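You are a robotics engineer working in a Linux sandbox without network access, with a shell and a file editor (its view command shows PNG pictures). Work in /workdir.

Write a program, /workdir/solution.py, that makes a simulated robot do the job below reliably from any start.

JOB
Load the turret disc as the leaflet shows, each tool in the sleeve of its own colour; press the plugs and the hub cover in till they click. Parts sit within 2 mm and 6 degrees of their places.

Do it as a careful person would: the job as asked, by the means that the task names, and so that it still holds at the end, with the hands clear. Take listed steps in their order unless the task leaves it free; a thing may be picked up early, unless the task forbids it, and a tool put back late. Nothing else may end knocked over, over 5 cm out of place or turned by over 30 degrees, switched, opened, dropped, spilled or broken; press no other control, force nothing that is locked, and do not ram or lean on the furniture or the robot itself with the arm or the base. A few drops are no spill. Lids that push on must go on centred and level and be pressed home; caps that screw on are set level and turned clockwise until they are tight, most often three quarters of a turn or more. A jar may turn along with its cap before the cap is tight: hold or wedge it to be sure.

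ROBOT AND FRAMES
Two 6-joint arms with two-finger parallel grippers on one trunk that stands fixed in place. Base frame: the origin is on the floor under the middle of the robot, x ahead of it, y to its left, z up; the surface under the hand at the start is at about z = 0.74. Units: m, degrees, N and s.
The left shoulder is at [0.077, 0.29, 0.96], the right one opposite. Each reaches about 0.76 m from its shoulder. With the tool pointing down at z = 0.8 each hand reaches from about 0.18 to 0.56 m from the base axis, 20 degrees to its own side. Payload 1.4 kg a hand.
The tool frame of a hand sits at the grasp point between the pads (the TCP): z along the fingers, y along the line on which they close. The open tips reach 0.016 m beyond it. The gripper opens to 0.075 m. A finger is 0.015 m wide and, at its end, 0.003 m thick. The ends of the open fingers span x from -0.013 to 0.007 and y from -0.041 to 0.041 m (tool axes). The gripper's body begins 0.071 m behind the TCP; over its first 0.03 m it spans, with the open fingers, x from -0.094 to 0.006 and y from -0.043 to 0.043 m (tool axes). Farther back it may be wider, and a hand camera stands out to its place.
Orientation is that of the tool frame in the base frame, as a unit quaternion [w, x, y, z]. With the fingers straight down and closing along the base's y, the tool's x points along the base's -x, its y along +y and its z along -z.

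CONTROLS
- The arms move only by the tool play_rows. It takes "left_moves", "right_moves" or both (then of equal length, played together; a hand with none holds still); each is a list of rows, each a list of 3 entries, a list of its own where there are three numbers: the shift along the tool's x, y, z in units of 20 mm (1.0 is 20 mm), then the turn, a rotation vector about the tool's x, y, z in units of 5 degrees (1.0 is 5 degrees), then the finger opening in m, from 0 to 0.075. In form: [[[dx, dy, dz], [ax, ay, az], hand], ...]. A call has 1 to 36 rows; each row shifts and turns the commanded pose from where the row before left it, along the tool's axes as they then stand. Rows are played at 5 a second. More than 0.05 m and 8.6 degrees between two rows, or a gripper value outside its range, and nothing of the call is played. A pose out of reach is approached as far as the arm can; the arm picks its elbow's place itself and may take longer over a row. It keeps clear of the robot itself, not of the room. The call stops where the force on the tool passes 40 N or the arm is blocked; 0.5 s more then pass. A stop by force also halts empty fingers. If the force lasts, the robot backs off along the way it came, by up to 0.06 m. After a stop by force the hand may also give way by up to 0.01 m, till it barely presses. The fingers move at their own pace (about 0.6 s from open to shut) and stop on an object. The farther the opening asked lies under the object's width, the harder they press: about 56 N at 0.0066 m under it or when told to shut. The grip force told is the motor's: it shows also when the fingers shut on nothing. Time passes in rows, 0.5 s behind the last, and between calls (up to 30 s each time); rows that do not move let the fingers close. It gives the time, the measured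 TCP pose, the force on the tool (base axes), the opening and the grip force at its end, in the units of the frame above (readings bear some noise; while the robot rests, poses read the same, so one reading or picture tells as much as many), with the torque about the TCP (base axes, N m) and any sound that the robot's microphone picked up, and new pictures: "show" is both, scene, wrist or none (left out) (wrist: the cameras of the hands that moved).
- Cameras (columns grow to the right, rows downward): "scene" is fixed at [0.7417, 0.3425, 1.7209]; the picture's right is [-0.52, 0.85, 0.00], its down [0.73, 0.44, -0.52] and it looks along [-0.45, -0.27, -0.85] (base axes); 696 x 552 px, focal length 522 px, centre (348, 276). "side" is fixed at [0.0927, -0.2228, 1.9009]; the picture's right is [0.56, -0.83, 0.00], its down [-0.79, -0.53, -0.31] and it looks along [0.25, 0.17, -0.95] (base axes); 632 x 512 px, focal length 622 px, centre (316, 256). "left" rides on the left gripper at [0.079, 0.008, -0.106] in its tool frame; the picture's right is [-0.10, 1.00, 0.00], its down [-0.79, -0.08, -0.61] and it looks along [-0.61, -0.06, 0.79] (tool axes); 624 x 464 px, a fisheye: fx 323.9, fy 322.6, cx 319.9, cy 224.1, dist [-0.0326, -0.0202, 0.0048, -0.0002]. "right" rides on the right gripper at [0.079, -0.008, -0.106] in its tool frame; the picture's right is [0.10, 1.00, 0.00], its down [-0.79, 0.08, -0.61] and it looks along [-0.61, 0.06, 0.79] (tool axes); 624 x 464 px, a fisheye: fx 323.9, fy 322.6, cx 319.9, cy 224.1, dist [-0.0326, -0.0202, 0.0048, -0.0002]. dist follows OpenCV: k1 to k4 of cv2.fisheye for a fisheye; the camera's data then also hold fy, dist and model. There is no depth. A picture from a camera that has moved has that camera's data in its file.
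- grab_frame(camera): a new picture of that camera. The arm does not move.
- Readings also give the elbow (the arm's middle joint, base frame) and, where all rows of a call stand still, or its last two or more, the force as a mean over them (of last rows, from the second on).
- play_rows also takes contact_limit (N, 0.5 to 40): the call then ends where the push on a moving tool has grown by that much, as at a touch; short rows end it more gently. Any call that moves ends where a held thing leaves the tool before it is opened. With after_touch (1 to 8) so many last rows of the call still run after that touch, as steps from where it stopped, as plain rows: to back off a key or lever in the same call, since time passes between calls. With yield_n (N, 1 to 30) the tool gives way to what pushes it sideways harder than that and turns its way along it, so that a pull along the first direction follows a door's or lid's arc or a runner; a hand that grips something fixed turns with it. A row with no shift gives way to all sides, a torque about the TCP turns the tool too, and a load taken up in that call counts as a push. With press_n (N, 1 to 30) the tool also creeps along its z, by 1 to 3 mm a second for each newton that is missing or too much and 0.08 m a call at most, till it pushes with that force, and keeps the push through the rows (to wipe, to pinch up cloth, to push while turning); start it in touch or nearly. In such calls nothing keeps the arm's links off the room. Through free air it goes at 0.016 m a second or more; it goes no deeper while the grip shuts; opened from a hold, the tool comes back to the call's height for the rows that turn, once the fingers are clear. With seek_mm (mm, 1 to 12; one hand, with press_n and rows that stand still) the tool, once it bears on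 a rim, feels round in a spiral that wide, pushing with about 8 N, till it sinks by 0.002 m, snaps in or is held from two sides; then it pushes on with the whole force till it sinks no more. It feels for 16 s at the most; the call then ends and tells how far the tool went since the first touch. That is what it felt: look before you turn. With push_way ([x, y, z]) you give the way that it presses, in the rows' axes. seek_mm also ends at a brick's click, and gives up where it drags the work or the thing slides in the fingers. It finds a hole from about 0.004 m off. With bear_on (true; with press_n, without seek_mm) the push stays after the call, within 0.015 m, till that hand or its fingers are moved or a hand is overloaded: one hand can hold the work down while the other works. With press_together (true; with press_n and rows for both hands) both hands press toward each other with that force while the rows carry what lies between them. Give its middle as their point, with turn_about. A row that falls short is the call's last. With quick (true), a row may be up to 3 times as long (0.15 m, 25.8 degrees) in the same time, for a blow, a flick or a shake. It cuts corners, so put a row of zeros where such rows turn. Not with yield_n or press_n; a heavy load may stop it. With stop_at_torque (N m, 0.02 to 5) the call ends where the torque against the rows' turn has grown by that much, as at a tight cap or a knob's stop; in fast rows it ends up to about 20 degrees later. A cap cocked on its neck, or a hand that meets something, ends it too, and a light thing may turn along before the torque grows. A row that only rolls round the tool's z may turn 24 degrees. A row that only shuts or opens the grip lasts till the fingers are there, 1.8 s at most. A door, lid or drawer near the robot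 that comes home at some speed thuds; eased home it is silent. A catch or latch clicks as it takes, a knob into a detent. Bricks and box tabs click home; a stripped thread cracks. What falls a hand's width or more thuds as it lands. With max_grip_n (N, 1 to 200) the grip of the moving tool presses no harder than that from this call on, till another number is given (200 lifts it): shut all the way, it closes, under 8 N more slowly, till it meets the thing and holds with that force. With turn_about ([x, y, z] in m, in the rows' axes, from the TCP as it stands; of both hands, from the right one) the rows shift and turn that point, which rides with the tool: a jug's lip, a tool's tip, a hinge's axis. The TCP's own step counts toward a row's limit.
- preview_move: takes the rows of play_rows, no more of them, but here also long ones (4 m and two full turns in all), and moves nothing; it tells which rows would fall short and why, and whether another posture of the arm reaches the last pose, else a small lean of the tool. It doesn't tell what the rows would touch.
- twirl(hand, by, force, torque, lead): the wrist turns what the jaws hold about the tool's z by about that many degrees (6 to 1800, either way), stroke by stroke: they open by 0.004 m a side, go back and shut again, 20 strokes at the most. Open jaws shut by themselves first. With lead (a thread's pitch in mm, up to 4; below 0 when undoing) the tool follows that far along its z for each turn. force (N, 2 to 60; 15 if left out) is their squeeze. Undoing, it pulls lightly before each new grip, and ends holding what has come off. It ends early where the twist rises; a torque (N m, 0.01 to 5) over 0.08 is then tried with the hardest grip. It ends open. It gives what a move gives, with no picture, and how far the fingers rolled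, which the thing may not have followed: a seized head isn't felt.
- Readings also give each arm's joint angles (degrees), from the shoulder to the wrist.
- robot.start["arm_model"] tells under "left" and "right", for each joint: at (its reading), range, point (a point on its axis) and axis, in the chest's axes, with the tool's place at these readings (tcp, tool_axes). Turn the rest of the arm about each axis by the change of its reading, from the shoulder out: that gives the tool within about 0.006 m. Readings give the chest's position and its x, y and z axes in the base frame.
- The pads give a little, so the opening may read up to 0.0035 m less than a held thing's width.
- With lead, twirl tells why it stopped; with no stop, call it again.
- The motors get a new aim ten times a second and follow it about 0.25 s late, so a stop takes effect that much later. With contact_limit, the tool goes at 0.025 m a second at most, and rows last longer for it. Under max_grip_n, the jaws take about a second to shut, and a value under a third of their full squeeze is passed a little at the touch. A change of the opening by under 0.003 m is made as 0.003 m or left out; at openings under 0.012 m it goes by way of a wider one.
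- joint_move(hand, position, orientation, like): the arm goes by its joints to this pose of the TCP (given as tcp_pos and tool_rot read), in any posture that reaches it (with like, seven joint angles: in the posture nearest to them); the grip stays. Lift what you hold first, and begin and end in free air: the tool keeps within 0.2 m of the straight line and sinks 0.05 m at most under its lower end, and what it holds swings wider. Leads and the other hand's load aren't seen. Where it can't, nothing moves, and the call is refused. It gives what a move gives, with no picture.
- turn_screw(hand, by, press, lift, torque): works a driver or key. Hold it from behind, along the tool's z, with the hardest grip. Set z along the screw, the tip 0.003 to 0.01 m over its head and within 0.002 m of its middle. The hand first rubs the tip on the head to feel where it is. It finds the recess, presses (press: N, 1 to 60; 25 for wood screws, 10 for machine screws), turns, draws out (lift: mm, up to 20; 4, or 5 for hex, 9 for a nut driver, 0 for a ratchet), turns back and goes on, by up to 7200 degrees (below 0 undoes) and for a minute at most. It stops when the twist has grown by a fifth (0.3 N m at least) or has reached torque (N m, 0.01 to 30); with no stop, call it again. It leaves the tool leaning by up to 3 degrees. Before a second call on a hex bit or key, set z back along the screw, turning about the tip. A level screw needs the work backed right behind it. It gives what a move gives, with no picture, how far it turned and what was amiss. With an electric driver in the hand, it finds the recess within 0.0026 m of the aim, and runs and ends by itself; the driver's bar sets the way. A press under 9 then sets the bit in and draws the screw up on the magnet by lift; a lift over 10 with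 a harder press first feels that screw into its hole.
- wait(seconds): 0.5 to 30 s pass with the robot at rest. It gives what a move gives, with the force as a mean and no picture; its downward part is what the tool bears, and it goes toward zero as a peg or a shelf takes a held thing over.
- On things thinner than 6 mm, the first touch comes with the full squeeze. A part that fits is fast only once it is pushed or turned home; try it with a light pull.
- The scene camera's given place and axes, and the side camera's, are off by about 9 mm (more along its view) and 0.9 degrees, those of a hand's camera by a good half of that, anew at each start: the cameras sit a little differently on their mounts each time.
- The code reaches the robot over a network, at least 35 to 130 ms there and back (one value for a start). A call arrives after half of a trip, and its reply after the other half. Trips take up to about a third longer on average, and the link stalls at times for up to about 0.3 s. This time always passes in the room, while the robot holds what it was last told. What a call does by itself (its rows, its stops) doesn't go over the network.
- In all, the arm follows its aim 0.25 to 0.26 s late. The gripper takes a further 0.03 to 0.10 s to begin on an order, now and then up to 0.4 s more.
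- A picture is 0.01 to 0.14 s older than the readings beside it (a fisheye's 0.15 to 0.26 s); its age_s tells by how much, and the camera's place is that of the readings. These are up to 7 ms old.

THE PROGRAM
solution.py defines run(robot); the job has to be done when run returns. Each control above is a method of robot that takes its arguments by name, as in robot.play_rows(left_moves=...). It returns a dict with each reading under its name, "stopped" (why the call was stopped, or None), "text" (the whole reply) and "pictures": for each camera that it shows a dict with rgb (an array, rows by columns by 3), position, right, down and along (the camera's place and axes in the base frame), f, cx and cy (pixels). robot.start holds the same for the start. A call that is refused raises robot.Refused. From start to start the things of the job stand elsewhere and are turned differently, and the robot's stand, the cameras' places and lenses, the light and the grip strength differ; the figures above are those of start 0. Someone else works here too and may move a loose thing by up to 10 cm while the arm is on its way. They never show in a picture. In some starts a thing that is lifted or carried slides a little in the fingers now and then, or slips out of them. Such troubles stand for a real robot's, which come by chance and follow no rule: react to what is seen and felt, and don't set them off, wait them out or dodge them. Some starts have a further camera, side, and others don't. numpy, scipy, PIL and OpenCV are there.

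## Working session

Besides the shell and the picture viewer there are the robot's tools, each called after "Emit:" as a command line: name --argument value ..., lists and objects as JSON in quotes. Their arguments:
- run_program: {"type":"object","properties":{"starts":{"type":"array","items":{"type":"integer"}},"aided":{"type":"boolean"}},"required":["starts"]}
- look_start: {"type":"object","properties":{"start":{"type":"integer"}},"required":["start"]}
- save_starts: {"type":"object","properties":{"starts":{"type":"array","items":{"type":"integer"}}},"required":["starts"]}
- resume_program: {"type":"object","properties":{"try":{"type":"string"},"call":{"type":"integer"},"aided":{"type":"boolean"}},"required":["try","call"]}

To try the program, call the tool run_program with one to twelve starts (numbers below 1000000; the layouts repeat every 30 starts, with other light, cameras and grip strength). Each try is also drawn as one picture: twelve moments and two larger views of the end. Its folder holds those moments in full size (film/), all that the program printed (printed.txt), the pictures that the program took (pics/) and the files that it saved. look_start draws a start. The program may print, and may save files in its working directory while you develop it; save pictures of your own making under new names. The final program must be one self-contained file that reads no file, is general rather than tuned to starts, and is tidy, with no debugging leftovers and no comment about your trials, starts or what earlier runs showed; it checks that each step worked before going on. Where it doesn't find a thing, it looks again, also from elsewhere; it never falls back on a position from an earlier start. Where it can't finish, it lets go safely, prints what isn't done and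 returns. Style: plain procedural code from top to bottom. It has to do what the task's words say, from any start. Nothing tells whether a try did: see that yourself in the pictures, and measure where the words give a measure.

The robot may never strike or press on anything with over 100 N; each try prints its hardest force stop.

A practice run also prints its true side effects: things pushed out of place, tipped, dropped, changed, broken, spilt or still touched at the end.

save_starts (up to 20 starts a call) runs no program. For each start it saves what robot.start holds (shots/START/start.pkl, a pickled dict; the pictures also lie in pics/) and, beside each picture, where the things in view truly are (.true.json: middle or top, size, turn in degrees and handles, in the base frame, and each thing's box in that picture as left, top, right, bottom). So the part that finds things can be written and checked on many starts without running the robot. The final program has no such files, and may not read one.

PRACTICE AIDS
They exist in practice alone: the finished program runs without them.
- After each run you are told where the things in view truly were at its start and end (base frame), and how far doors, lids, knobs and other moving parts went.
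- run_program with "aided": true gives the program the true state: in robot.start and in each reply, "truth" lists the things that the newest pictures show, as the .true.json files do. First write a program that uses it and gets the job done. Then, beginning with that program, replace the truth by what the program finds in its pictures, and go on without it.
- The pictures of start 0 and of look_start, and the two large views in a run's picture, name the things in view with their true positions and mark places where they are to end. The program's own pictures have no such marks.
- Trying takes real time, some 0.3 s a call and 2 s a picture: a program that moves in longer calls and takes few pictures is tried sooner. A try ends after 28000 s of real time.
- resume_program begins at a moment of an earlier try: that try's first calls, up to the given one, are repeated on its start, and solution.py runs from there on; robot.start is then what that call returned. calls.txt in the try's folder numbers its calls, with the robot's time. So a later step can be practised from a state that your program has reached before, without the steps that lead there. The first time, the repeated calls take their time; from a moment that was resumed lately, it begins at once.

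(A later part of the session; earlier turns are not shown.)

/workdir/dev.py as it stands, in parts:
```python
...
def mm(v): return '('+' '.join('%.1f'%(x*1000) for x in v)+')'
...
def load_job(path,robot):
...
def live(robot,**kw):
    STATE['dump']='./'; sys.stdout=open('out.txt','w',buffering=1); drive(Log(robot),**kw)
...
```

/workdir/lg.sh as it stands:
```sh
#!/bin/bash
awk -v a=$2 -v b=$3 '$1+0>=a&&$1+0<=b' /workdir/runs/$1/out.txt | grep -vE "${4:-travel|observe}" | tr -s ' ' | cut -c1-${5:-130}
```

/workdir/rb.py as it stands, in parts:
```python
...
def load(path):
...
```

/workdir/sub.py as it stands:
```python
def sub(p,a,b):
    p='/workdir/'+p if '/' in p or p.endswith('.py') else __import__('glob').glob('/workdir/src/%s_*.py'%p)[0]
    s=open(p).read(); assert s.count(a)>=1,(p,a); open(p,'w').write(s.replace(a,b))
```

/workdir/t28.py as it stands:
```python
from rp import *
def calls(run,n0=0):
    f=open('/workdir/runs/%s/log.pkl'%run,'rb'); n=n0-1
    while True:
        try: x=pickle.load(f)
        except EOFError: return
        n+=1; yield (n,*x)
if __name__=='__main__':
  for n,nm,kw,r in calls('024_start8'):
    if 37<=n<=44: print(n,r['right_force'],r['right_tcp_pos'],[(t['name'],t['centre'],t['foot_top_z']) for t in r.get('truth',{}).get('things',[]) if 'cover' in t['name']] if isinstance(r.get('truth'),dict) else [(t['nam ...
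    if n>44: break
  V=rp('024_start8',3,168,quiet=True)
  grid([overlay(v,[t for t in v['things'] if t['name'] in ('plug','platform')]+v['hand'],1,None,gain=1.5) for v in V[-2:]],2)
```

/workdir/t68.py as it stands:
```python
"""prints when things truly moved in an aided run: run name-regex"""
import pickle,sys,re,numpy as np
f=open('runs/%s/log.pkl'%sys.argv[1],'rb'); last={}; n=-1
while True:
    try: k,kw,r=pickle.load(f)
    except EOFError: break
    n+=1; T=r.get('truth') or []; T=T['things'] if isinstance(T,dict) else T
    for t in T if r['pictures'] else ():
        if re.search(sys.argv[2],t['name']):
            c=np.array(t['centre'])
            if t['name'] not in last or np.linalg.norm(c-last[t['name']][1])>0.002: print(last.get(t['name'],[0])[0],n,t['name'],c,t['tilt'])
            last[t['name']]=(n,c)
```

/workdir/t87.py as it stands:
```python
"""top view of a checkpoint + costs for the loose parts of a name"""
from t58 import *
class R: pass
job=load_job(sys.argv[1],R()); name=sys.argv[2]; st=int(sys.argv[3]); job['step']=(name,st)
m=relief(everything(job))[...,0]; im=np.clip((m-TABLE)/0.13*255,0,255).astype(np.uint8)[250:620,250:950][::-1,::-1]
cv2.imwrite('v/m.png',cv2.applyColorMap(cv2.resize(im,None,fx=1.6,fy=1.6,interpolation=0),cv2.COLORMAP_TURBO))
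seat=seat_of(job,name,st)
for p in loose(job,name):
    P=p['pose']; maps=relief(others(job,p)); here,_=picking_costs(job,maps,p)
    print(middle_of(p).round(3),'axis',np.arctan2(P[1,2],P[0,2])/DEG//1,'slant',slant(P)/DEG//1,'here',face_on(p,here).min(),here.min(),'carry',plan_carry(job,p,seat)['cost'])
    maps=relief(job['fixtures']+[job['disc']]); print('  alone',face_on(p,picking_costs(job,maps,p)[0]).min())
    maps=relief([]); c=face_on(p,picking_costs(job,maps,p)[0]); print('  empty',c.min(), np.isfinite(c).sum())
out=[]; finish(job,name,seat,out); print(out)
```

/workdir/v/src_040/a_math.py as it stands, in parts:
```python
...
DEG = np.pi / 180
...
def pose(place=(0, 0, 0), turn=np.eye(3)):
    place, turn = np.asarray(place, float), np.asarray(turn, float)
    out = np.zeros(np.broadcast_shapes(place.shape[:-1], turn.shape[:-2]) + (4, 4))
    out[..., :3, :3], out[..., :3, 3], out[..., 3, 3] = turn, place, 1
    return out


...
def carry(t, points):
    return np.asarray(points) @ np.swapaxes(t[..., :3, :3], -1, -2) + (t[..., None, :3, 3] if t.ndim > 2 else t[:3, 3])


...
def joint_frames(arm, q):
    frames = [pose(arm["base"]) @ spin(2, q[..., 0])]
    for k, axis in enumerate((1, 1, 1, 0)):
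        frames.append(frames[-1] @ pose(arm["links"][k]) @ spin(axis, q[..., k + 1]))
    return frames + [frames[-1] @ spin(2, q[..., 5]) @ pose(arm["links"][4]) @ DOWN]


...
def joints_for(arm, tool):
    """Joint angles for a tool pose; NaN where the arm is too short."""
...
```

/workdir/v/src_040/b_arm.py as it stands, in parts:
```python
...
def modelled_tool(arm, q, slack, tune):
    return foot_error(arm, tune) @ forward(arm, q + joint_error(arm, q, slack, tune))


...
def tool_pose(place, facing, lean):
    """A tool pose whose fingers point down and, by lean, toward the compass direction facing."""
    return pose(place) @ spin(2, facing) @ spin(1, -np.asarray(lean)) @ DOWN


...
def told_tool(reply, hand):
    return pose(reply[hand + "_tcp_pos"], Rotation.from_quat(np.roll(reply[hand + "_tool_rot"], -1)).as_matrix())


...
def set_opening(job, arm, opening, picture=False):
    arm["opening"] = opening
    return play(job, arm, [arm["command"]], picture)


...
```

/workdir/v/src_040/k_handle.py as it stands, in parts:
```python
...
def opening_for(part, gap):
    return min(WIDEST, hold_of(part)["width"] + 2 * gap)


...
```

View /workdir/v/m.png

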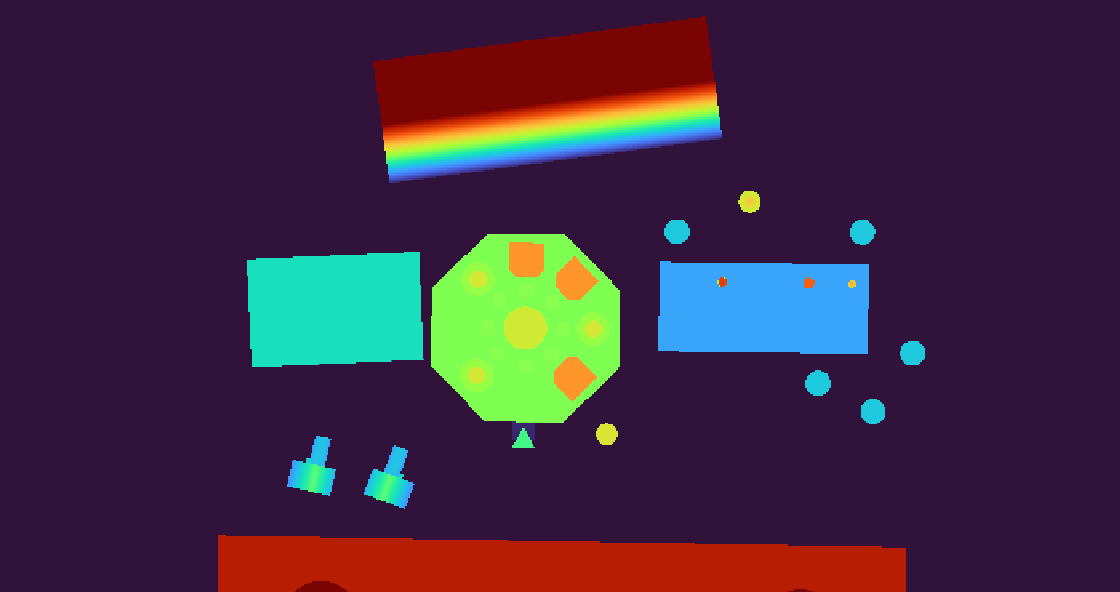

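```bash
cd /workdir; export OMP_NUM_THREADS=1 OPENBLAS_NUM_THREADS=1; grep -n "opening_for\|hold_of(part)\[\"width\"\]\|held_width" src/*.py | cut -c1-170; python - <<'E'
from sub import sub
sub('h','''HOLDS = {"cover": (54, 8, 13, 17), "plug": (22, 12, 17, 10), "holder": (44, 36, 43, 60), "sleeve": (32, 26, 27.5, 34),
         "white tool": (28, 37, 57, 73), "orange tool": (28, 37, 57, 73), "green tool": (14, 37, 48, 55),
         "red tool": (10, 37, 48, 55), "blue tool": (12, 37, 50, 55)}''',
'''HOLDS = {"cover": (54, 8, 13, 17), "plug": (22, 12, 17, 10), "holder": (44, 36, 43, 60), "sleeve": (32, 26, 27.5, 34),
         "white tool": (28, 37, 57, 73), "orange tool": (28, 37, 57, 73), "green tool": (14, 37, 48, 55),
         "red tool": (10, 37, 48, 55), "blue tool": (12, 37, 50, 55), "askew holder": (55.5, 36, 43, 60)}''')
sub('h','''def hold_of(part):
    return dict(zip(("width", "depth", "from top", "from foot"), np.array(HOLDS.get(part["name"]) or HOLDS[part["kind"]]) / 1000))
''','''def is_askew(part):
    """Whether a holder lies on one chamfer, so that it has to be taken between the other and the edge across from that."""
    return part["kind"] == "holder" and min(part["pose"][2, 0], abs(part["pose"][2, 1])) > 0.5


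def hold_of(part):
    sizes = HOLDS.get("askew holder" if is_askew(part) else part["name"]) or HOLDS[part["kind"]]
    return dict(zip(("width", "depth", "from top", "from foot"), np.array(sizes) / 1000))
''')
sub('h','''    tools, hold = tool_pose((0, 0, 0), FACINGS, LEANS[:, None]) @ pose(-PAD), hold_of(part)
''','''    middle = (0, -0.0066 * part["pose"][2, 1] * is_askew(part), 0)
    tools, hold = tool_pose(middle, FACINGS, LEANS[:, None]) @ pose(-PAD), hold_of(part)
''')
sub('h','''    """Rules out the facings that would take a square holder by its edges."""
    return np.where((np.arange(len(FACINGS)) % 6 > 0) & (part["kind"] == "holder"), np.inf, costs)''',
'''    """Rules out the facings in which no pad would lie flat on a holder."""
    return np.where((np.arange(len(FACINGS)) % 6 != 3 * is_askew(part)) & (part["kind"] == "holder"), np.inf, costs)''')
sub('k','''    set_opening(job, arm, opening_for(part, GAPS[1]))
    return observe''','''    loosen(job, arm)
    return observe''')
sub('k','''def let_go(job, arm, place):''','''def loosen(job, arm):
    """Opens the fingers just clear of what they held."""
    set_opening(job, arm, arm["held_width"] + 0.001 + 2 * GAPS[1])


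def let_go(job, arm, place):''')
sub('l','''    set_opening(job, arm, opening_for(part, GAPS[1]))
''','''    loosen(job, arm)
''')
E
python t87.py runs/039_start192/ck07.pkl holder 6; grep -h -E "PLAN|shut" runs/040_*/out.txt | awk '/PLAN/{n=$3; if($4=="tool")n=$3" tool"; else if($4=="sleeve")n="sleeve"} /shut/{w=$NF; if(!(n in lo)||w<lo[n])lo[n]=w; if(w>hi[n])hi[n]=w; s[n]+=w; c[n]++} END{for(n in lo)print n,lo[n],s[n]/c[n],hi[n]}'
```

```text
src/b_arm.py:141:        if arm["held"] and (arm["width"] < arm["held_width"] / 2 or "left the tool" in reply["text"]):
src/h_plan.py:51:    tools, habit, width = tools[usable], habit[usable], hold_of(part)["width"]
src/h_plan.py:133:    detour = 15 if hold_of(part)["width"] < 0.015 else 3
src/k_handle.py:10:def opening_for(part, gap):
src/k_handle.py:11:    return min(WIDEST, hold_of(part)["width"] + 2 * gap)
src/k_handle.py:75:    arm, part, grasp, opening = plan["arm"], plan["part"], plan["grasp"], opening_for(plan["part"], plan["gap"])
src/k_handle.py:82:    if abs(arm["width"] + 0.001 - hold_of(part)["width"]) > 0.005:
src/k_handle.py:92:    arm.update(held=part, held_width=arm["width"], source=part["pose"], taken=grip, grip=grip)
src/k_handle.py:115:    set_opening(job, arm, opening_for(part, GAPS[1]))
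src/l_job.py:18:        opening = opening_for(plan["part"], plan["gap"])
src/l_job.py:38:    set_opening(job, arm, opening_for(part, GAPS[1]))
[0.247 0.21  0.765] axis 159.0 slant 89.0 here 0.11087542998127195 0.11087542998127195 carry 32.60925501415306
  alone 0.11087542998127195
  empty 0.08452696019335569 12
[0.259 0.303 0.765] axis 167.0 slant 90.0 here 0.1288286782033926 0.1288286782033926 carry 32.6421407070965
  alone 0.1288286782033926
  empty 0.11831201483775569 12
['LAY l c32.6 l-88 w1>0 j56 -1,2>-1,76', 'r c13.0 l-46 w42>-46 j56 -3,-2>36,-41', 'l c1.5 l8 w7>7 j56 -5,-27>6,108']
red tool 8.6 8.9 9.0
white tool 26.5 26.8333 27.2
orange tool 27.1 27.3 27.7
blue tool 10.9 11.1167 11.2
holder 43.6 44.0973 60.0
green tool 13.3 13.8667 14.1
plug 20.3 21.3048 37.8
cover 52.4 52.7923 53.1
sleeve 30.3 31.0338 47.6
```

```bash
cd /workdir; export OMP_NUM_THREADS=1 OPENBLAS_NUM_THREADS=1; python - <<'E'
from sub import sub
sub('k','''def loosen(job, arm):
    """Opens the fingers just clear of what they held."""
    set_opening(job, arm, arm["held_width"] + 0.001 + 2 * GAPS[1])


''','')
sub('k','''    loosen(job, arm)
''','''    set_opening(job, arm, arm["release"])
''')
sub('l','''    loosen(job, arm)
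''','''    set_opening(job, arm, arm["release"])
''')
sub('k','''held_width=arm["width"], source''','''held_width=arm["width"], release=opening_for(part, GAPS[1]), source''')
E
cat > solution.py <<'E'
import sys; sys.path.insert(0,'/workdir')
import dev
def run(robot): dev.live(robot,resume=('/workdir/runs/039_start192/ck07.pkl',7),upto=9)
E
grep -n "STEP 7" runs/039_start192/out.txt
```

```text
436: 443 STEP 7 holder 6 sim 1186 real 1384 cpu 339
```

Emit:
resume_program --try "039_start192" --call 443 --aided true

```text
start 192: the program ran to its end; ended at 1421 s after 111 calls; force stops 0; side effects: none; picture: runs/041_start192/film.png
truly, at the start (base frame, m): tool holder middle [0.467, 0.488, 0.775], turned 133.0 degrees; red reducing sleeve middle [0.553, -0.138, 0.758], turned -177.0 degrees; spotting drill middle [0.49, -0.358, 0.786], turned -90.0 degrees; tool holder middle [0.573, 0.335, 0.775], turned -74.0 degrees; blue reducing sleeve middle [0.405, -0.434, 0.758], turned -4.0 degrees; twist drill middle [0.49, -0.196, 0.798], turned -90.0 degrees; tool holder middle [0.672, 0.402, 0.775], turned -138.0 degrees; green reducing sleeve middle [0.332, -0.386, 0.758], turned 109.0 degrees; reamer middle [0.49, -0.304, 0.794], turned -90.0 degrees; tool holder middle [0.296, 0.197, 0.775], turned -103.0 degrees; white reducing sleeve middle [0.555, -0.369, 0.758], turned -106.0 degrees; countersink middle [0.591, -0.228, 0.782], turned -20.0 degrees; tool holder middle [0.413, 0.285, 0.781], turned -176.0 degrees; orange reducing sleeve middle [0.366, -0.317, 0.758], turned 104.0 degrees; bar stop middle [0.298, -0.055, 0.778], turned -167.0 degrees; blanking plug middle [0.304, 0.337, 0.753], turned -33.0 degrees
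truly, at the end (base frame, m): tool holder middle [0.345, 0.05, 0.799], turned 180.0 degrees; red reducing sleeve middle [0.553, -0.138, 0.758], turned -177.0 degrees; spotting drill middle [0.49, -0.358, 0.786], turned -90.0 degrees; tool holder middle [0.515, 0.05, 0.799], turned 0.0 degrees; blue reducing sleeve middle [0.405, -0.434, 0.758], turned -4.0 degrees; twist drill middle [0.49, -0.196, 0.798], turned -90.0 degrees; tool holder middle [0.37, -0.01, 0.799], turned -135.0 degrees; green reducing sleeve middle [0.332, -0.386, 0.758], turned 109.0 degrees; reamer middle [0.49, -0.304, 0.794], turned -90.0 degrees; tool holder middle [0.43, 0.135, 0.799], turned 90.0 degrees; white reducing sleeve middle [0.555, -0.369, 0.758], turned -106.0 degrees; countersink middle [0.591, -0.228, 0.782], turned -20.0 degrees; tool holder middle [0.49, -0.01, 0.799], turned -45.0 degrees; orange reducing sleeve middle [0.366, -0.317, 0.758], turned 104.0 degrees; bar stop middle [0.298, -0.055, 0.778], turned -167.0 degrees; blanking plug middle [0.49, 0.11, 0.802], turned -64.0 degrees
```

```bash
cd /workdir; ./lg.sh 041_start192 0 9999 'travel|observe|in the way|dip|slide' 140 | head -70
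```

```text
 443 STEP 7 holder 6 sim 0 real 673 cpu 1
 445 PLAN holder 6 left c32.6 lean-88 j456 -69,-1,2>-65,-1,76 gap8 at (279.5 198.0 764.5) STAGED (307.5 220.3)
 447 confirm holder (-0.0 -0.5 -0.0) 0.63 0.73
 448 confirm holder (-0.0 -0.6 -0.1) 0.70 0.73
 451 down (2.8 -0.9 3.0)
 453 shut (0.4 0.2 0.1) width 55.9
 456 grip (0.7 -0.5 0.3) [-2.3 0.5 -0.2] 0.98 
 458 grip (0.6 -0.5 0.6) [-2.2 0.7 -0.4] 0.94 
 463 confirm holder (0.7 -0.8 0.0) 0.59 0.70
 467 PLAN holder 6 right c13.0 lean-46 j456 -100,-4,-3>-36,36,-41 gap8 at (307.7 219.3 760.6) STAGED (270.0 -140.0)
 468 confirm holder (-0.4 0.1 0.0) 0.73 0.72
 469 confirm holder (0.0 0.7 0.1) 0.69 0.62
 470 down (-0.4 -1.0 0.3)
 471 shut (-0.4 -0.6 0.3) width 55.5
 474 grip (1.8 -0.1 0.3) [0.0 -1.5 -0.4] 0.89 
 476 grip (2.1 0.1 2.3) [-0.3 2.6 -0.8] 0.91 
 482 confirm holder (0.3 -0.3 -0.0) 0.76 0.77
 486 PLAN holder 6 left c1.6 lean8 j456 -31,-5,-28>-35,6,108 gap8 at (272.0 -140.3 740.0)
 487 confirm holder (5.4 -5.9 -0.1) 0.35 0.74
 488 confirm holder (0.0 -0.1 -0.1) 0.30 0.74
 492 down (2.3 -1.8 4.9)
 496 shut (-0.7 0.2 -1.0) width 44.1
 499 grip (-0.6 -0.1 0.9) [0.2 -0.7 0.0] 0.96 
 501 grip (-0.6 -0.1 1.0) [0.3 -0.6 0.1] 0.95 
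 509 seated? (0.7 0.0 0.4) [0.2 -0.4 -0.1] 0.75 0.79
 509 STEP 8 holder 0 sim 1328 real 794 cpu 23
 511 PLAN holder 0 left c32.2 lean-88 j456 -70,-1,-15>-67,0,51 gap8 at (293.3 295.4 764.6) STAGED (307.5 330.3)
 513 confirm holder (0.2 0.6 -0.0) 0.57 0.72
 514 confirm holder (0.1 0.1 -0.0) 0.58 0.72
 515 down (0.5 0.8 0.6)
 516 shut (-0.4 0.2 -0.3) width 55.9
 519 grip (0.9 0.1 0.1) [2.3 0.4 1.1] 1.01 
 521 grip (1.0 0.1 -0.2) [2.1 0.3 0.8] 0.94 
 528 confirm holder (-0.1 -0.4 0.0) 0.61 0.71
 532 PLAN holder 0 right c10.0 lean-34 j456 -104,-9,-5>-17,-30,65 gap8 at (309.2 329.6 760.7)
 533 confirm holder (-0.9 0.9 0.0) 0.59 0.66
 535 confirm holder (1.5 -0.8 0.0) 0.67 0.47
 537 down (0.5 -1.1 0.2)
 538 shut (0.3 -1.0 0.2) width 55.5
 541 grip (0.1 -0.0 -1.6) [1.7 -4.1 -1.8] 0.92 
 543 grip (0.3 -0.0 -1.5) [1.7 -3.4 -1.8] 0.81 
 548 push (-4.0 5.1 -32.0)
 552 seated? (0.0 -0.2 1.3) [0.0 0.1 -0.3] 0.77 0.25
The turret disc is loaded.
 554 END sim 1421 real 869 cpu 32
```

```bash
cd /workdir; ./lg.sh 039_start202 1150 1260 'travel|observe|in the way|closely|LOST|missing' 150 | head -60; python t68.py 039_start202 'reamer|green' | tail -8
```

```text
1150 PLAN green tool 3 right c34.1 lean110 j456 -74,-9,-25>-68,20,72 gap8 at (384.7 -107.3 747.2) STAGED (304.7 -82.8)
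1151 confirm green tool (-0.1 0.7 -0.0) 0.69 0.56
1152 confirm green tool (0.4 0.5 -0.0) 0.64 0.70
1156 down (1.4 1.4 3.8)
1158 shut (-1.3 0.6 -0.2) width 13.0
1158 way out (3.5 3.5 2.0)
1162 grip (-0.8 0.1 1.4) [-0.1 -0.2 -0.3] 0.58 
1164 grip (-0.1 -0.0 0.5) [-0.1 0.6 -0.3] 0.75 
1169 confirm green tool (-0.2 0.2 -0.0) 0.69 0.67
1173 PLAN green tool 3 left c10.3 lean-40 j456 -131,-1,0>-27,-38,91 gap8 at (304.4 -82.2 747.1)
1175 confirm green tool (2.7 1.0 -0.0) 0.45 0.60
1176 confirm green tool (-0.7 0.3 -0.0) 0.18 0.60
1179 down (-0.0 0.4 2.6)
1182 shut (0.7 0.3 -0.7) width 13.9
1185 grip (1.2 -0.0 0.3) [0.4 -1.3 0.4] 0.50 
1187 grip (-24.4 -0.5 38.9) [0.2 6.0 0.2] 0.46 SLID 0.68
1191 dip (-1.2 0.3 2.4) (-2.5 0.5 -13.1)
1192 slide (-2.4 0.3 -3.9)
1194 ! None heard: thud
1195 seated? (0.1 0.0 -2.6) [0.3 0.4 -0.0] 0.46 -0.48
1195 STEP 17 red tool 0 sim 3473 real 3343 cpu 847
1195 STEP 18 blue tool 1 sim 3473 real 3343 cpu 847
1199 PLAN blue tool 1 right c0.6 lean14 j456 -45,0,1>-40,-2,-4 gap8 at (540.4 -191.2 744.6)
1200 confirm blue tool (0.0 0.2 -0.0) 0.48 0.65
1201 confirm blue tool (0.1 0.1 -0.0) 0.55 0.65
1202 down (-0.2 0.8 3.5)
1206 shut (0.7 0.9 0.4) width 11.0
1209 grip (-0.2 -0.2 1.2) [0.3 -0.3 -0.1] 0.94 
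1211 grip (-0.3 -0.2 1.4) [0.3 0.1 -0.0] 0.94 
1213 dip (-0.2 -0.1 3.1) (0.2 0.4 -7.2)
1214 slide (0.2 0.1 -0.6)
1217 seated? (0.1 0.4 0.4) [0.2 0.1 -0.0] 0.64 0.45
1218 END sim 3514 real 3381 cpu 848
1106 1114 reamer [ 0.458 -0.097  0.747] 90
1129 1138 reamer [ 0.439 -0.098  0.747] 90
1152 1162 reamer [ 0.281 -0.041  0.891] 88
1162 1164 reamer [ 0.284 -0.038  0.755] 88
1164 1169 reamer [ 0.286 -0.035  0.747] 90
1176 1185 reamer [0.491 0.039 0.925] 3
1185 1187 reamer [0.49  0.041 0.896] 1
1187 1195 reamer [ 0.421 -0.091  0.747] 90
```

```bash
cd /workdir; ./lg.sh 039_start187 680 823 'travel|observe|in the way|closely|LOST|missing|confirm|grip' 150 | head -70
```

```text
 687 PLAN white sleeve 4 right c8.2 lean-28 j456 -146,-1,1>-39,25,-99 gap8 at (287.7 57.9 752.3)
 693 ! stopped in row 5 (right hand): the force on the tool passed its limit at 45 N (the readings are from after the stop); the commanded pose is now
 694 down (11.4 -0.8 25.6)
 694 shut (11.4 -0.8 25.6) width 48.4
 697 PLAN white sleeve 4 right c8.5 lean-34 j456 -131,2,4>-41,31,-98 gap8 at (286.2 59.1 752.3)
 704 down (5.5 3.6 16.9)
 705 ! stopped in row 4 (right hand): the force on the tool passed its limit at 42 N (the readings are from after the stop); the commanded pose is now
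 706 shut (5.3 -1.6 14.6) width 48.4
 709 PLAN white sleeve 4 right c10.1 lean-40 j456 -118,-5,-2>-20,37,-79 gap8 at (290.0 57.5 752.3)
 714 down (1.7 0.5 1.0)
 716 shut (0.8 0.1 0.2) width 30.6
 725 dip (0.6 -0.1 5.5) (0.4 0.4 -4.1)
 726 slide (-0.3 2.1 2.3)
 728 slide (-0.3 1.9 2.5)
 730 slide (-0.5 1.9 2.4)
 735 seated? (-0.2 -0.1 0.7) [0.0 -0.0 0.0] 0.85 0.89
 735 STEP 10 green sleeve 3 sim 2093 real 2278 cpu 501
 737 PLAN green sleeve 3 right c0.9 lean8 j456 -57,-10,-87>-30,-2,-1 gap8 at (321.1 -436.7 739.9)
 743 down (1.0 -0.6 2.8)
 746 shut (-1.1 1.1 -1.4) width 30.8
 748 DRILL green sleeve (314.7 -432.4 778.7)
 757 found green sleeve (306.2 -425.2 752.2) tilt 82 rating 1.35 share 0.77 TRUE off (-0.6 -3.1 0.4) tilt 82
 762 found green sleeve (306.0 -425.5 752.2) tilt 82 rating 1.44 share 0.78 TRUE off (-0.6 -3.1 0.4) tilt 82
 764 PLAN green sleeve 3 right c32.8 lean-76 j456 -72,-3,-8>-54,-1,4 gap8 at (306.0 -425.5 752.2) STAGED (288.9 55.5)
 768 down (-0.8 0.4 0.0)
 769 shut (-1.5 0.4 -0.4) width 30.8
 783 PLAN green sleeve 3 right c8.0 lean-28 j456 -146,-2,0>-24,25,-75 gap8 at (287.1 59.7 752.3)
 789 ! stopped in row 5 (right hand): the force on the tool passed its limit at 45 N (the readings are from after the stop); the commanded pose is now
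 790 down (-0.6 -2.3 20.8)
 790 shut (-0.6 -2.3 20.8) width 47.8
 793 PLAN green sleeve 3 right c8.3 lean-34 j456 -131,0,2>-40,31,-89 gap8 at (286.3 59.8 752.3)
 798 down (-0.2 -0.2 13.3)
 799 ! stopped in row 3 (right hand): the force on the tool passed its limit at 45 N (the readings are from after the stop); the commanded pose is now
 800 shut (-2.6 -2.9 11.7) width 47.8
 803 PLAN green sleeve 3 right c9.3 lean-40 j456 -119,-2,0>-42,37,-88 gap8 at (288.2 60.6 752.3)
 808 down (1.1 -1.1 0.1)
 810 shut (-0.1 -0.7 -0.4) width 30.7
 819 dip (0.1 -0.6 3.6) (-0.2 0.6 -4.1)
 820 slide (-0.5 0.8 0.5)
 823 seated? (0.3 -0.0 -1.8) [-0.1 0.2 0.0] 0.74 0.90
 823 STEP 11 blue sleeve 1 sim 2261 real 2429 cpu 520
```

```bash
cd /workdir; grep -H "SLID" runs/03[0-9]*/out.txt runs/04*/out.txt | tr -s ' ' | sed 's/runs.//; s/.out.txt//' | cut -c1-110 | awk '{d=$0; gsub(/[()]/,"",d); split(d,a," "); z=sqrt(a[4]^2+a[6]^2); if(z>4) print}' | head -70; cat pv.py t69.py
```

```text
031_start46: 450 grip (2.0 0.2 3.8) [-0.5 -5.3 1.0] 0.32 SLID 0.96
031_start58: 319 grip (-2.3 0.1 -7.0) [0.0 -1.4 -0.0] -0.14 SLID 0.01
031_start58: 382 grip (-5.0 -1.0 -11.7) [-0.1 -1.8 0.1] -0.13 SLID 0.08
034_start124: 184 grip (2.4 0.9 6.1) [0.2 -0.4 -0.3] 0.20 SLID 0.79
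034_start124: 278 grip (0.8 -0.1 6.0) [-0.4 0.3 0.5] 0.32 SLID 0.85
034_start124: 613 grip (3.9 0.7 16.0) [0.1 -0.9 -0.0] 0.29 SLID 0.90
035_start136: 435 grip (1.9 0.4 17.0) [-0.1 -2.2 0.0] 0.38 SLID 1.03
036_start142: 411 grip (0.6 0.6 8.2) [0.1 -1.0 -0.0] 0.30 SLID 1.04
036_start143: 497 grip (0.2 -0.2 25.4) [-0.1 -1.3 0.0] 0.26 SLID 0.96
039_start185: 798 grip (8.2 0.5 2.1) [-0.0 19.1 0.2] 0.57 SLID 0.96
040_start154: 635 grip (-2.7 0.8 18.4) [-0.1 0.2 -0.0] 0.44 SLID 0.99
"""python pv.py run n... : the pictures of these calls"""
from t28 import *
def pics(run,ns,n0=0):
    out=[]
    for n,nm,kw,r in calls(run,n0):
        if n in ns:
            for c,p in r['pictures'].items(): out.append(label(np.clip(cv2.imdecode(p['png'],cv2.IMREAD_COLOR)[::-1,::-1]*1.3,0,255).astype(np.uint8),'%s %d %s'%(run,n,c)))
        if n>=max(ns): break
    return out
if __name__=='__main__':
    ims=[]
    for a in sys.argv[1:]: run,ns=a.split(':'); ims+=pics(run,list(map(int,ns.split(','))))
    grid(ims,2)
"""prints readings of calls a..b: run a b hand"""
import pickle,sys,numpy as np
from rb import extra
f=open('runs/%s/log.pkl'%sys.argv[1],'rb'); n=-1; h=sys.argv[4]
while n<int(sys.argv[3]):
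    k,kw,r=pickle.load(f); n+=1
    if n>=int(sys.argv[2]) and h+'_force' in r: print(n,k[:4],len(kw.get(h+'_moves',[])),r[h+'_tcp_pos'],r[h+'_force'],r[h+'_width'],list(r['pictures']),r['stopped'] or '',[l[:80] for l in r['text'].split('\n') if 'heard' in l])
```

```bash
cd /workdir; export OMP_NUM_THREADS=1 OPENBLAS_NUM_THREADS=1; grep -H "SLID" runs/03[0-9]*/out.txt runs/04*/out.txt | tr -s ' ' | sed 's/runs.//; s/.out.txt//; s/: */:/' | cut -c1-110 | awk '{d=$0; gsub(/[()]/,"",d); split(d,a," "); z=sqrt(a[3]^2+a[5]^2); if(z>4) print}' | head -70; python pv.py 039_start202:1185,1187 039_start187:690,694
```

```text
031_start43:4553 grip (-31.7 0.1 36.7) [-0.0 0.6 -0.0] 0.47 SLID 0.66
031_start46:450 grip (2.0 0.2 3.8) [-0.5 -5.3 1.0] 0.32 SLID 0.96
031_start58:319 grip (-2.3 0.1 -7.0) [0.0 -1.4 -0.0] -0.14 SLID 0.01
031_start58:382 grip (-5.0 -1.0 -11.7) [-0.1 -1.8 0.1] -0.13 SLID 0.08
031_start58:7256 grip (-5.1 -0.1 12.0) [0.0 3.4 0.0] 0.50 SLID 0.83
034_start124:184 grip (2.4 0.9 6.1) [0.2 -0.4 -0.3] 0.20 SLID 0.79
034_start124:278 grip (0.8 -0.1 6.0) [-0.4 0.3 0.5] 0.32 SLID 0.85
034_start124:613 grip (3.9 0.7 16.0) [0.1 -0.9 -0.0] 0.29 SLID 0.90
035_start136:435 grip (1.9 0.4 17.0) [-0.1 -2.2 0.0] 0.38 SLID 1.03
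036_start142:411 grip (0.6 0.6 8.2) [0.1 -1.0 -0.0] 0.30 SLID 1.04
036_start143:497 grip (0.2 -0.2 25.4) [-0.1 -1.3 0.0] 0.26 SLID 0.96
039_start185:798 grip (8.2 0.5 2.1) [-0.0 19.1 0.2] 0.57 SLID 0.96
039_start187:1052 grip (4.3 0.1 6.1) [0.9 -1.4 -0.3] 0.65 SLID 0.88
039_start187:1208 grip (-27.0 0.3 39.0) [0.0 4.9 0.0] 0.60 SLID 0.74
039_start187:1245 grip (-21.8 0.5 29.5) [0.1 4.2 0.1] 0.51 SLID 0.65
039_start202:1187 grip (-24.4 -0.5 38.9) [0.2 6.0 0.2] 0.46 SLID 0.68
039_start206:1162 grip (-4.4 0.2 5.6) [0.3 -12.2 -0.1] 0.58 SLID 0.92
040_start154:635 grip (-2.7 0.8 18.4) [-0.1 0.2 -0.0] 0.44 SLID 0.99
```

View /workdir/v/m.png

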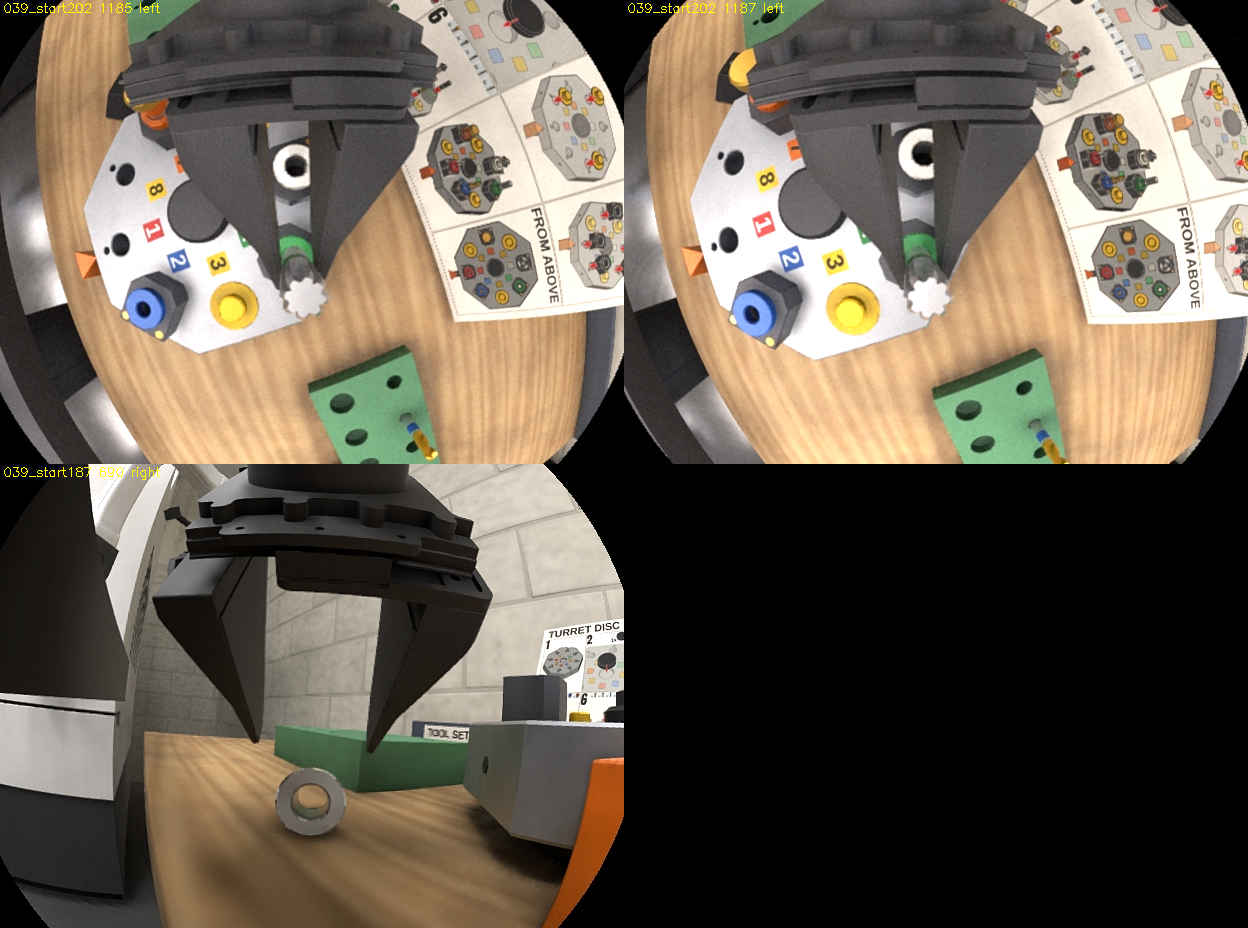

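```bash
cd /workdir; export OMP_NUM_THREADS=1 OPENBLAS_NUM_THREADS=1; python t69.py 039_start187 690 695 right;  python t69.py 039_start187 703 706 right; python t69.py 039_start187 787 790 right; python t69.py 039_start187 797 800 right; sed -n 60,133p src/a_math.py; cat > t88.py <<'E'
from dev import *
class R: pass
run,ck,h=sys.argv[1:4]; job=load_job('runs/%s/ck%s.pkl'%(run,ck),R()); arm=job['arms'][h=='right']
f=open('runs/%s/log.pkl'%run,'rb'); n=-1; ns=list(map(int,sys.argv[4:]))
while n<max(ns):
    k,kw,r=pickle.load(f); n+=1
    if n in ns:
        q=joints_for(arm,told_tool(r,h)); T=modelled_tool(arm,q,0,arm['tune']); F=joint_frames(arm,q)
        print(n,(q/DEG).round(),'tcp',mm(T[:3,3]),'z',T[:3,2].round(2),'x',T[:3,0].round(2),'cam',mm((T@arm['mount'])[:3,3]),'lowest cam %.1f'%(carry(T@arm['mount'],CAMERA_SKIN)[:,2].min()*1000),[mm(x[:3,3]) for x in F[2:5]],r[h+'_force'],r[h+'_moment'])
E
python t88.py 039_start187 09 right 690 693 705 716 789 799 810
```

```text
690 play 11 [0.2674, 0.0247, 0.7981] [-0.1, 0.4, 0.6] 0.0484 ['right']  []
691 play 4 [0.2691, 0.0259, 0.7966] [0.2, -1.6, 4.5] 0.0484 []  []
692 play 3 [0.2723, 0.0236, 0.7965] [-1.2, -0.6, -0.1] 0.0484 []  []
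693 play 5 [0.2822, 0.0242, 0.7906] [1.4, 0.1, 1.3] 0.0484 [] stopped in row 5 (right hand): the force on the tool passed its limit at 45 N (the readings are from after the stop); the commanded pose is now the measured one []
694 join 0 [0.2823, 0.0241, 0.7908] [-0.6, 0.1, 0.5] 0.0484 []  []
695 play 1 [0.2823, 0.0241, 0.7908] [0.0, -0.4, 1.0] 0.0484 []  []
703 play 3 [0.2717, 0.0265, 0.7966] [1.4, -5.1, 4.5] 0.0484 []  []
704 play 5 [0.2762, 0.032, 0.7823] [0.2, -7.7, 24.4] 0.0484 []  []
705 play 4 [0.2756, 0.0272, 0.7801] [0.8, -1.2, 2.7] 0.0484 [] stopped in row 4 (right hand): the force on the tool passed its limit at 42 N (the readings are from after the stop); the commanded pose is now the measured one []
706 join 0 [0.2758, 0.0277, 0.7811] [1.9, 0.2, -0.9] 0.0484 []  []
787 play 3 [0.2669, 0.0272, 0.7968] [-0.3, -1.2, -1.5] 0.0478 []  []
788 play 3 [0.2687, 0.026, 0.7965] [-0.9, 0.7, -0.1] 0.0478 []  []
789 play 5 [0.2684, 0.0236, 0.7857] [-1.3, -0.2, 2.2] 0.0478 [] stopped in row 5 (right hand): the force on the tool passed its limit at 45 N (the readings are from after the stop); the commanded pose is now the measured one []
790 join 0 [0.2685, 0.0243, 0.7868] [-0.3, 1.1, 0.7] 0.0478 []  []
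797 play 3 [0.2684, 0.0297, 0.7975] [-0.9, 0.8, 1.4] 0.0478 []  []
798 play 5 [0.2684, 0.0295, 0.7786] [-4.3, -5.9, 22.9] 0.0478 []  []
799 play 3 [0.2661, 0.0269, 0.7771] [0.4, 1.1, 1.3] 0.0478 [] stopped in row 3 (right hand): the force on the tool passed its limit at 45 N (the readings are from after the stop); the commanded pose is now the measured one []
800 join 0 [0.2665, 0.0274, 0.7781] [-1.6, -0.8, -3.9] 0.0478 []  []
def wrapped(angle):
    return (angle + np.pi) % (2 * np.pi) - np.pi


def heading(t):
    return np.arctan2(t[..., 1, 0], t[..., 0, 0])


def slant(t):
    return np.arccos(np.clip(t[..., 2, 2], -1, 1))


def distance(a, b):
    """How far apart two poses are, seen from above."""
    return np.linalg.norm((a - b)[:2, 3])


def ring(count, first=0.0):
    angle = first + np.arange(count) * 2 * np.pi / count
    return np.stack([np.cos(angle), np.sin(angle), 0 * angle], 1)


# ---------------------------------------------------------------- arm kinematics

# How near to straight the elbow may be planned, and how near it may be commanded when the arm trails.
STRAIGHTEST, STRAIGHTEST_COMMAND = -60 * DEG, -69 * DEG


def make_arm(start, hand):
    """Link lengths and joint ranges, with the joints counted from upper arm upright and tool down."""
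    model, used = start["arm_model"][hand], [0, 1, 3, 4, 5, 6]
    zero = np.array([0, 0, 90, 90, 90, 0]) * DEG
    chest = pose(start["chest position"])
    frame, points, signs = chest, [], []
    for k, j in enumerate(used):
        axis, point = unit(np.array(model["axis"][j])), np.array(model["point"][j])
        points.append(carry(frame, point))
        signs.append(np.sign((frame[:3, :3] @ axis).sum()))
        frame = frame @ pose(point, Rotation.from_rotvec(axis * (zero[k] - model["at"][j] * DEG)).as_matrix()) @ pose(-point)
    wrist = np.array([points[5][0], points[5][1], points[4][2]])
    links = np.diff([[*points[0][:2], points[1][2]], points[1], points[2], points[3], wrist, carry(frame, model["tcp"])], axis=0)
    limits = np.sort((np.array(model["range"])[used] * DEG - zero[:, None]) * np.array(signs)[:, None], 1)
    commands = limits + [DEG / 2, -DEG / 2]
    limits[2, 0], commands[2, 0] = STRAIGHTEST, STRAIGHTEST_COMMAND
    return dict(hand=hand, base=np.array([*points[0][:2], points[1][2]]), links=links * [1, 0, 1], limits=limits, commands=commands)


def joint_frames(arm, q):
    frames = [pose(arm["base"]) @ spin(2, q[..., 0])]
    for k, axis in enumerate((1, 1, 1, 0)):
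        frames.append(frames[-1] @ pose(arm["links"][k]) @ spin(axis, q[..., k + 1]))
    return frames + [frames[-1] @ spin(2, q[..., 5]) @ pose(arm["links"][4]) @ DOWN]


def forward(arm, q):
    return joint_frames(arm, q)[-1]


def joints_for(arm, tool):
    """Joint angles for a tool pose; NaN where the arm is too short."""
    _, upper, fore, drop, grip = arm["links"]
    wrist = tool @ DOWN @ pose(-grip)
    x, y, z = np.moveaxis(wrist[..., :3, 3] - arm["base"], -1, 0)
    yaw = np.arctan2(y, x)
    m = spin(2, -yaw) @ wrist
    pitch = np.arctan2(m[..., 0, 2], m[..., 2, 2])
    out = np.hypot(x, y) - arm["links"][0, 0] - drop[2] * np.sin(pitch)
    up = z - drop[2] * np.cos(pitch)
    a, b, span = np.linalg.norm(upper), np.linalg.norm(fore), np.hypot(out, up)
    cosine = (a * a + span * span - b * b) / (2 * a * span)
    shoulder = np.arctan2(out, up) - np.arccos(np.where(np.abs(cosine) < 1.002, np.clip(cosine, -1, 1), np.nan))
    forearm = np.arctan2(out - a * np.sin(shoulder), up - a * np.cos(shoulder)) - np.arctan2(fore[0], fore[2])
    return np.stack([yaw, shoulder, forearm - shoulder, wrapped(pitch - forearm), -np.arcsin(np.clip(m[..., 1, 2], -1, 1)),
                     np.arctan2(m[..., 1, 0], m[..., 1, 1])], -1)
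690 [  58.   22.   59. -136.   -2.    1.] tcp (264.4 22.6 792.7) z [ 0.42  0.68 -0.6 ] x [-0.32 -0.51 -0.8 ] cam (201.1 -94.2 792.7) lowest cam 780.5 ['(121.7 -200.5 1205.5)', '(173.1 -117.4 973.0)', '(204.9 -66.1 930.1)'] [-0.1, 0.4, 0.6] [-0.02, 0.0, 0.0]
693 [  56.   25.   58. -139.    1.    7.] tcp (279.2 21.9 785.2) z [ 0.42  0.69 -0.59] x [-0.25 -0.53 -0.81] cam (221.9 -98.0 783.9) lowest cam 771.0 ['(133.8 -191.2 1199.3)', '(183.5 -117.8 963.2)', '(217.6 -67.4 921.1)'] [1.4, 0.1, 1.3] [-0.86, 0.55, 0.14]
705 [  59.   25.   53. -128.   -6.    0.] tcp (272.9 25.0 774.7) z [ 0.45  0.59 -0.67] x [-0.36 -0.57 -0.74] cam (203.4 -87.4 787.8) lowest cam 775.6 ['(127.6 -185.8 1198.7)', '(182.2 -93.5 970.4)', '(210.6 -45.5 921.8)'] [0.8, -1.2, 2.7] [-0.09, 0.09, 0.11]
716 [  58.   27.   49. -119.   -2.    1.] tcp (268.0 26.4 762.3) z [ 0.36  0.57 -0.74] x [-0.4  -0.62 -0.67] cam (204.9 -87.5 788.5) lowest cam 777.0 ['(133.9 -180.9 1195.0)', '(196.3 -80.3 972.3)', '(222.9 -37.4 918.3)'] [0.6, -0.5, -0.6] [0.0, -0.06, 0.01]
789 [  58.   25.   59. -139.   -0.    2.] tcp (265.3 21.1 780.3) z [ 0.41  0.69 -0.6 ] x [-0.31 -0.51 -0.8 ] cam (204.0 -96.7 781.0) lowest cam 768.9 ['(130.5 -189.1 1199.3)', '(175.5 -118.3 961.5)', '(207.8 -67.6 918.3)'] [-1.3, -0.2, 2.2] [-0.06, 0.05, 0.01]
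799 [  59.   25.   54. -126.   -3.    0.] tcp (263.3 24.5 772.1) z [ 0.39  0.61 -0.69] x [-0.37 -0.58 -0.73] cam (198.9 -90.6 787.9) lowest cam 776.2 ['(127.4 -187.5 1199.4)', '(182.5 -95.6 971.1)', '(210.7 -48.7 921.3)'] [0.4, 1.1, 1.3] [-0.08, 0.03, 0.0]
810 [  59.   27.   49. -119.   -2.    1.] tcp (265.8 27.1 761.2) z [ 0.36  0.56 -0.74] x [-0.4  -0.63 -0.67] cam (202.6 -86.8 787.2) lowest cam 775.7 ['(133.1 -179.5 1194.6)', '(193.6 -79.7 971.0)', '(219.8 -36.4 917.1)'] [-0.3, 0.1, 2.3] [-0.03, 0.07, 0.03]
```

```bash
cd /workdir; for f in runs/03[0-9]*/out.txt runs/04*/out.txt; do awk -v f=$f '/STEP/{s=$4" "$5} /seated\?/{print $NF, $(NF-1), s, f, $1, $3,$4,$5}' $f; done | sort -n | head -22 | sed 's/runs.//; s/.out.txt//'; echo; for f in runs/03[0-9]*/out.txt runs/04*/out.txt; do awk -v f=$f '/STEP/{s=$4" "$5} /seated\?/{print $(NF-1), $NF, s, f, $1, $3,$4,$5}' $f; done | sort -n | head -14 | sed 's/runs.//; s/.out.txt//'; cat runs/03[0-9]*/out.txt runs/04*/out.txt | grep -c 'seated?'; grep -h -B1 'seated?' runs/03[0-9]*/out.txt runs/04*/out.txt | grep -c thud;  grep -h -B3 'seated?' runs/03[0-9]*/out.txt runs/04*/out.txt | grep -c thud
```

```text
-0.48 0.46 green tool 039_start202 1195 (0.1 0.0 -2.6)
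-0.31 0.55 green tool 031_start43 4563 (-0.4 -0.4 -4.7)
-0.07 0.57 white tool 033_start71 922 (0.6 0.9 1.0)
-0.06 0.71 green tool 039_start183 1037 (-0.3 0.1 0.6)
-0.04 0.54 white tool 035_start131 469 (0.0 -0.7 0.4)
-0.01 0.55 red tool 031_start41 1410 (-0.0 -0.1 0.3)
-0.01 0.63 red tool 035_start138 513 (0.0 -0.0 -0.2)
-0.01 0.73 green tool 036_start152 602 (-0.4 -0.2 0.3)
0.00 0.59 red tool 035_start137 569 (0.1 -0.1 0.1)
0.01 0.60 red tool 040_start154 620 (-0.0 0.0 -0.0)
0.01 0.61 red tool 040_start161 600 (-0.0 0.0 0.4)
0.02 0.58 red tool 035_start139 545 (-0.0 -0.0 -0.2)
0.03 0.58 white tool 035_start138 435 (-0.1 -0.3 -0.2)
0.03 0.63 red tool 035_start131 533 (-0.1 0.2 -0.3)
0.03 0.68 green tool 033_start71 1164 (0.0 -0.1 0.4)
0.03 0.70 green tool 035_start131 513 (-0.2 0.3 -0.4)
0.05 0.59 red tool 035_start133 476 (0.0 0.3 -0.9)
0.05 0.61 red tool 034_start120 627 (-0.2 0.0 -0.5)
0.05 0.63 red tool 036_start145 551 (0.0 0.2 -0.0)
0.05 0.64 red tool 036_start147 483 (0.1 0.2 0.9)
0.05 0.65 green tool 039_start206 998 (0.1 -0.0 0.2)
0.05 0.68 red tool 033_start66 1342 (0.2 0.0 0.4)

0.40 0.22 white tool 039_start192 1243 (-0.3 0.2 4.9)
0.42 0.39 white tool 035_start139 477 (0.0 -0.3 1.2)
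0.46 -0.48 green tool 039_start202 1195 (0.1 0.0 -2.6)
0.46 0.36 white tool 036_start142 447 (-0.4 -0.0 2.1)
0.47 0.39 white tool 030_start40 413 (-0.2 0.5 2.1)
0.48 0.28 white tool 031_start46 853 (-0.7 0.2 2.8)
0.49 0.36 white tool 034_start126 411 (-0.1 0.3 1.6)
0.49 0.38 white tool 031_start46 1019 (-0.8 0.1 2.3)
0.49 0.38 white tool 040_start156 405 (0.2 0.2 0.1)
0.50 0.07 white tool 034_start123 429 (-0.3 0.8 1.1)
0.50 0.33 white tool 040_start163 403 (-0.5 -0.2 0.6)
0.50 0.39 white tool 035_start137 498 (-0.1 0.1 0.0)
0.50 0.40 white tool 040_start160 485 (-0.2 0.1 0.3)
0.50 0.59 orange tool 033_start64 1132 (0.2 0.3 -8.2)
1378
0
1
```

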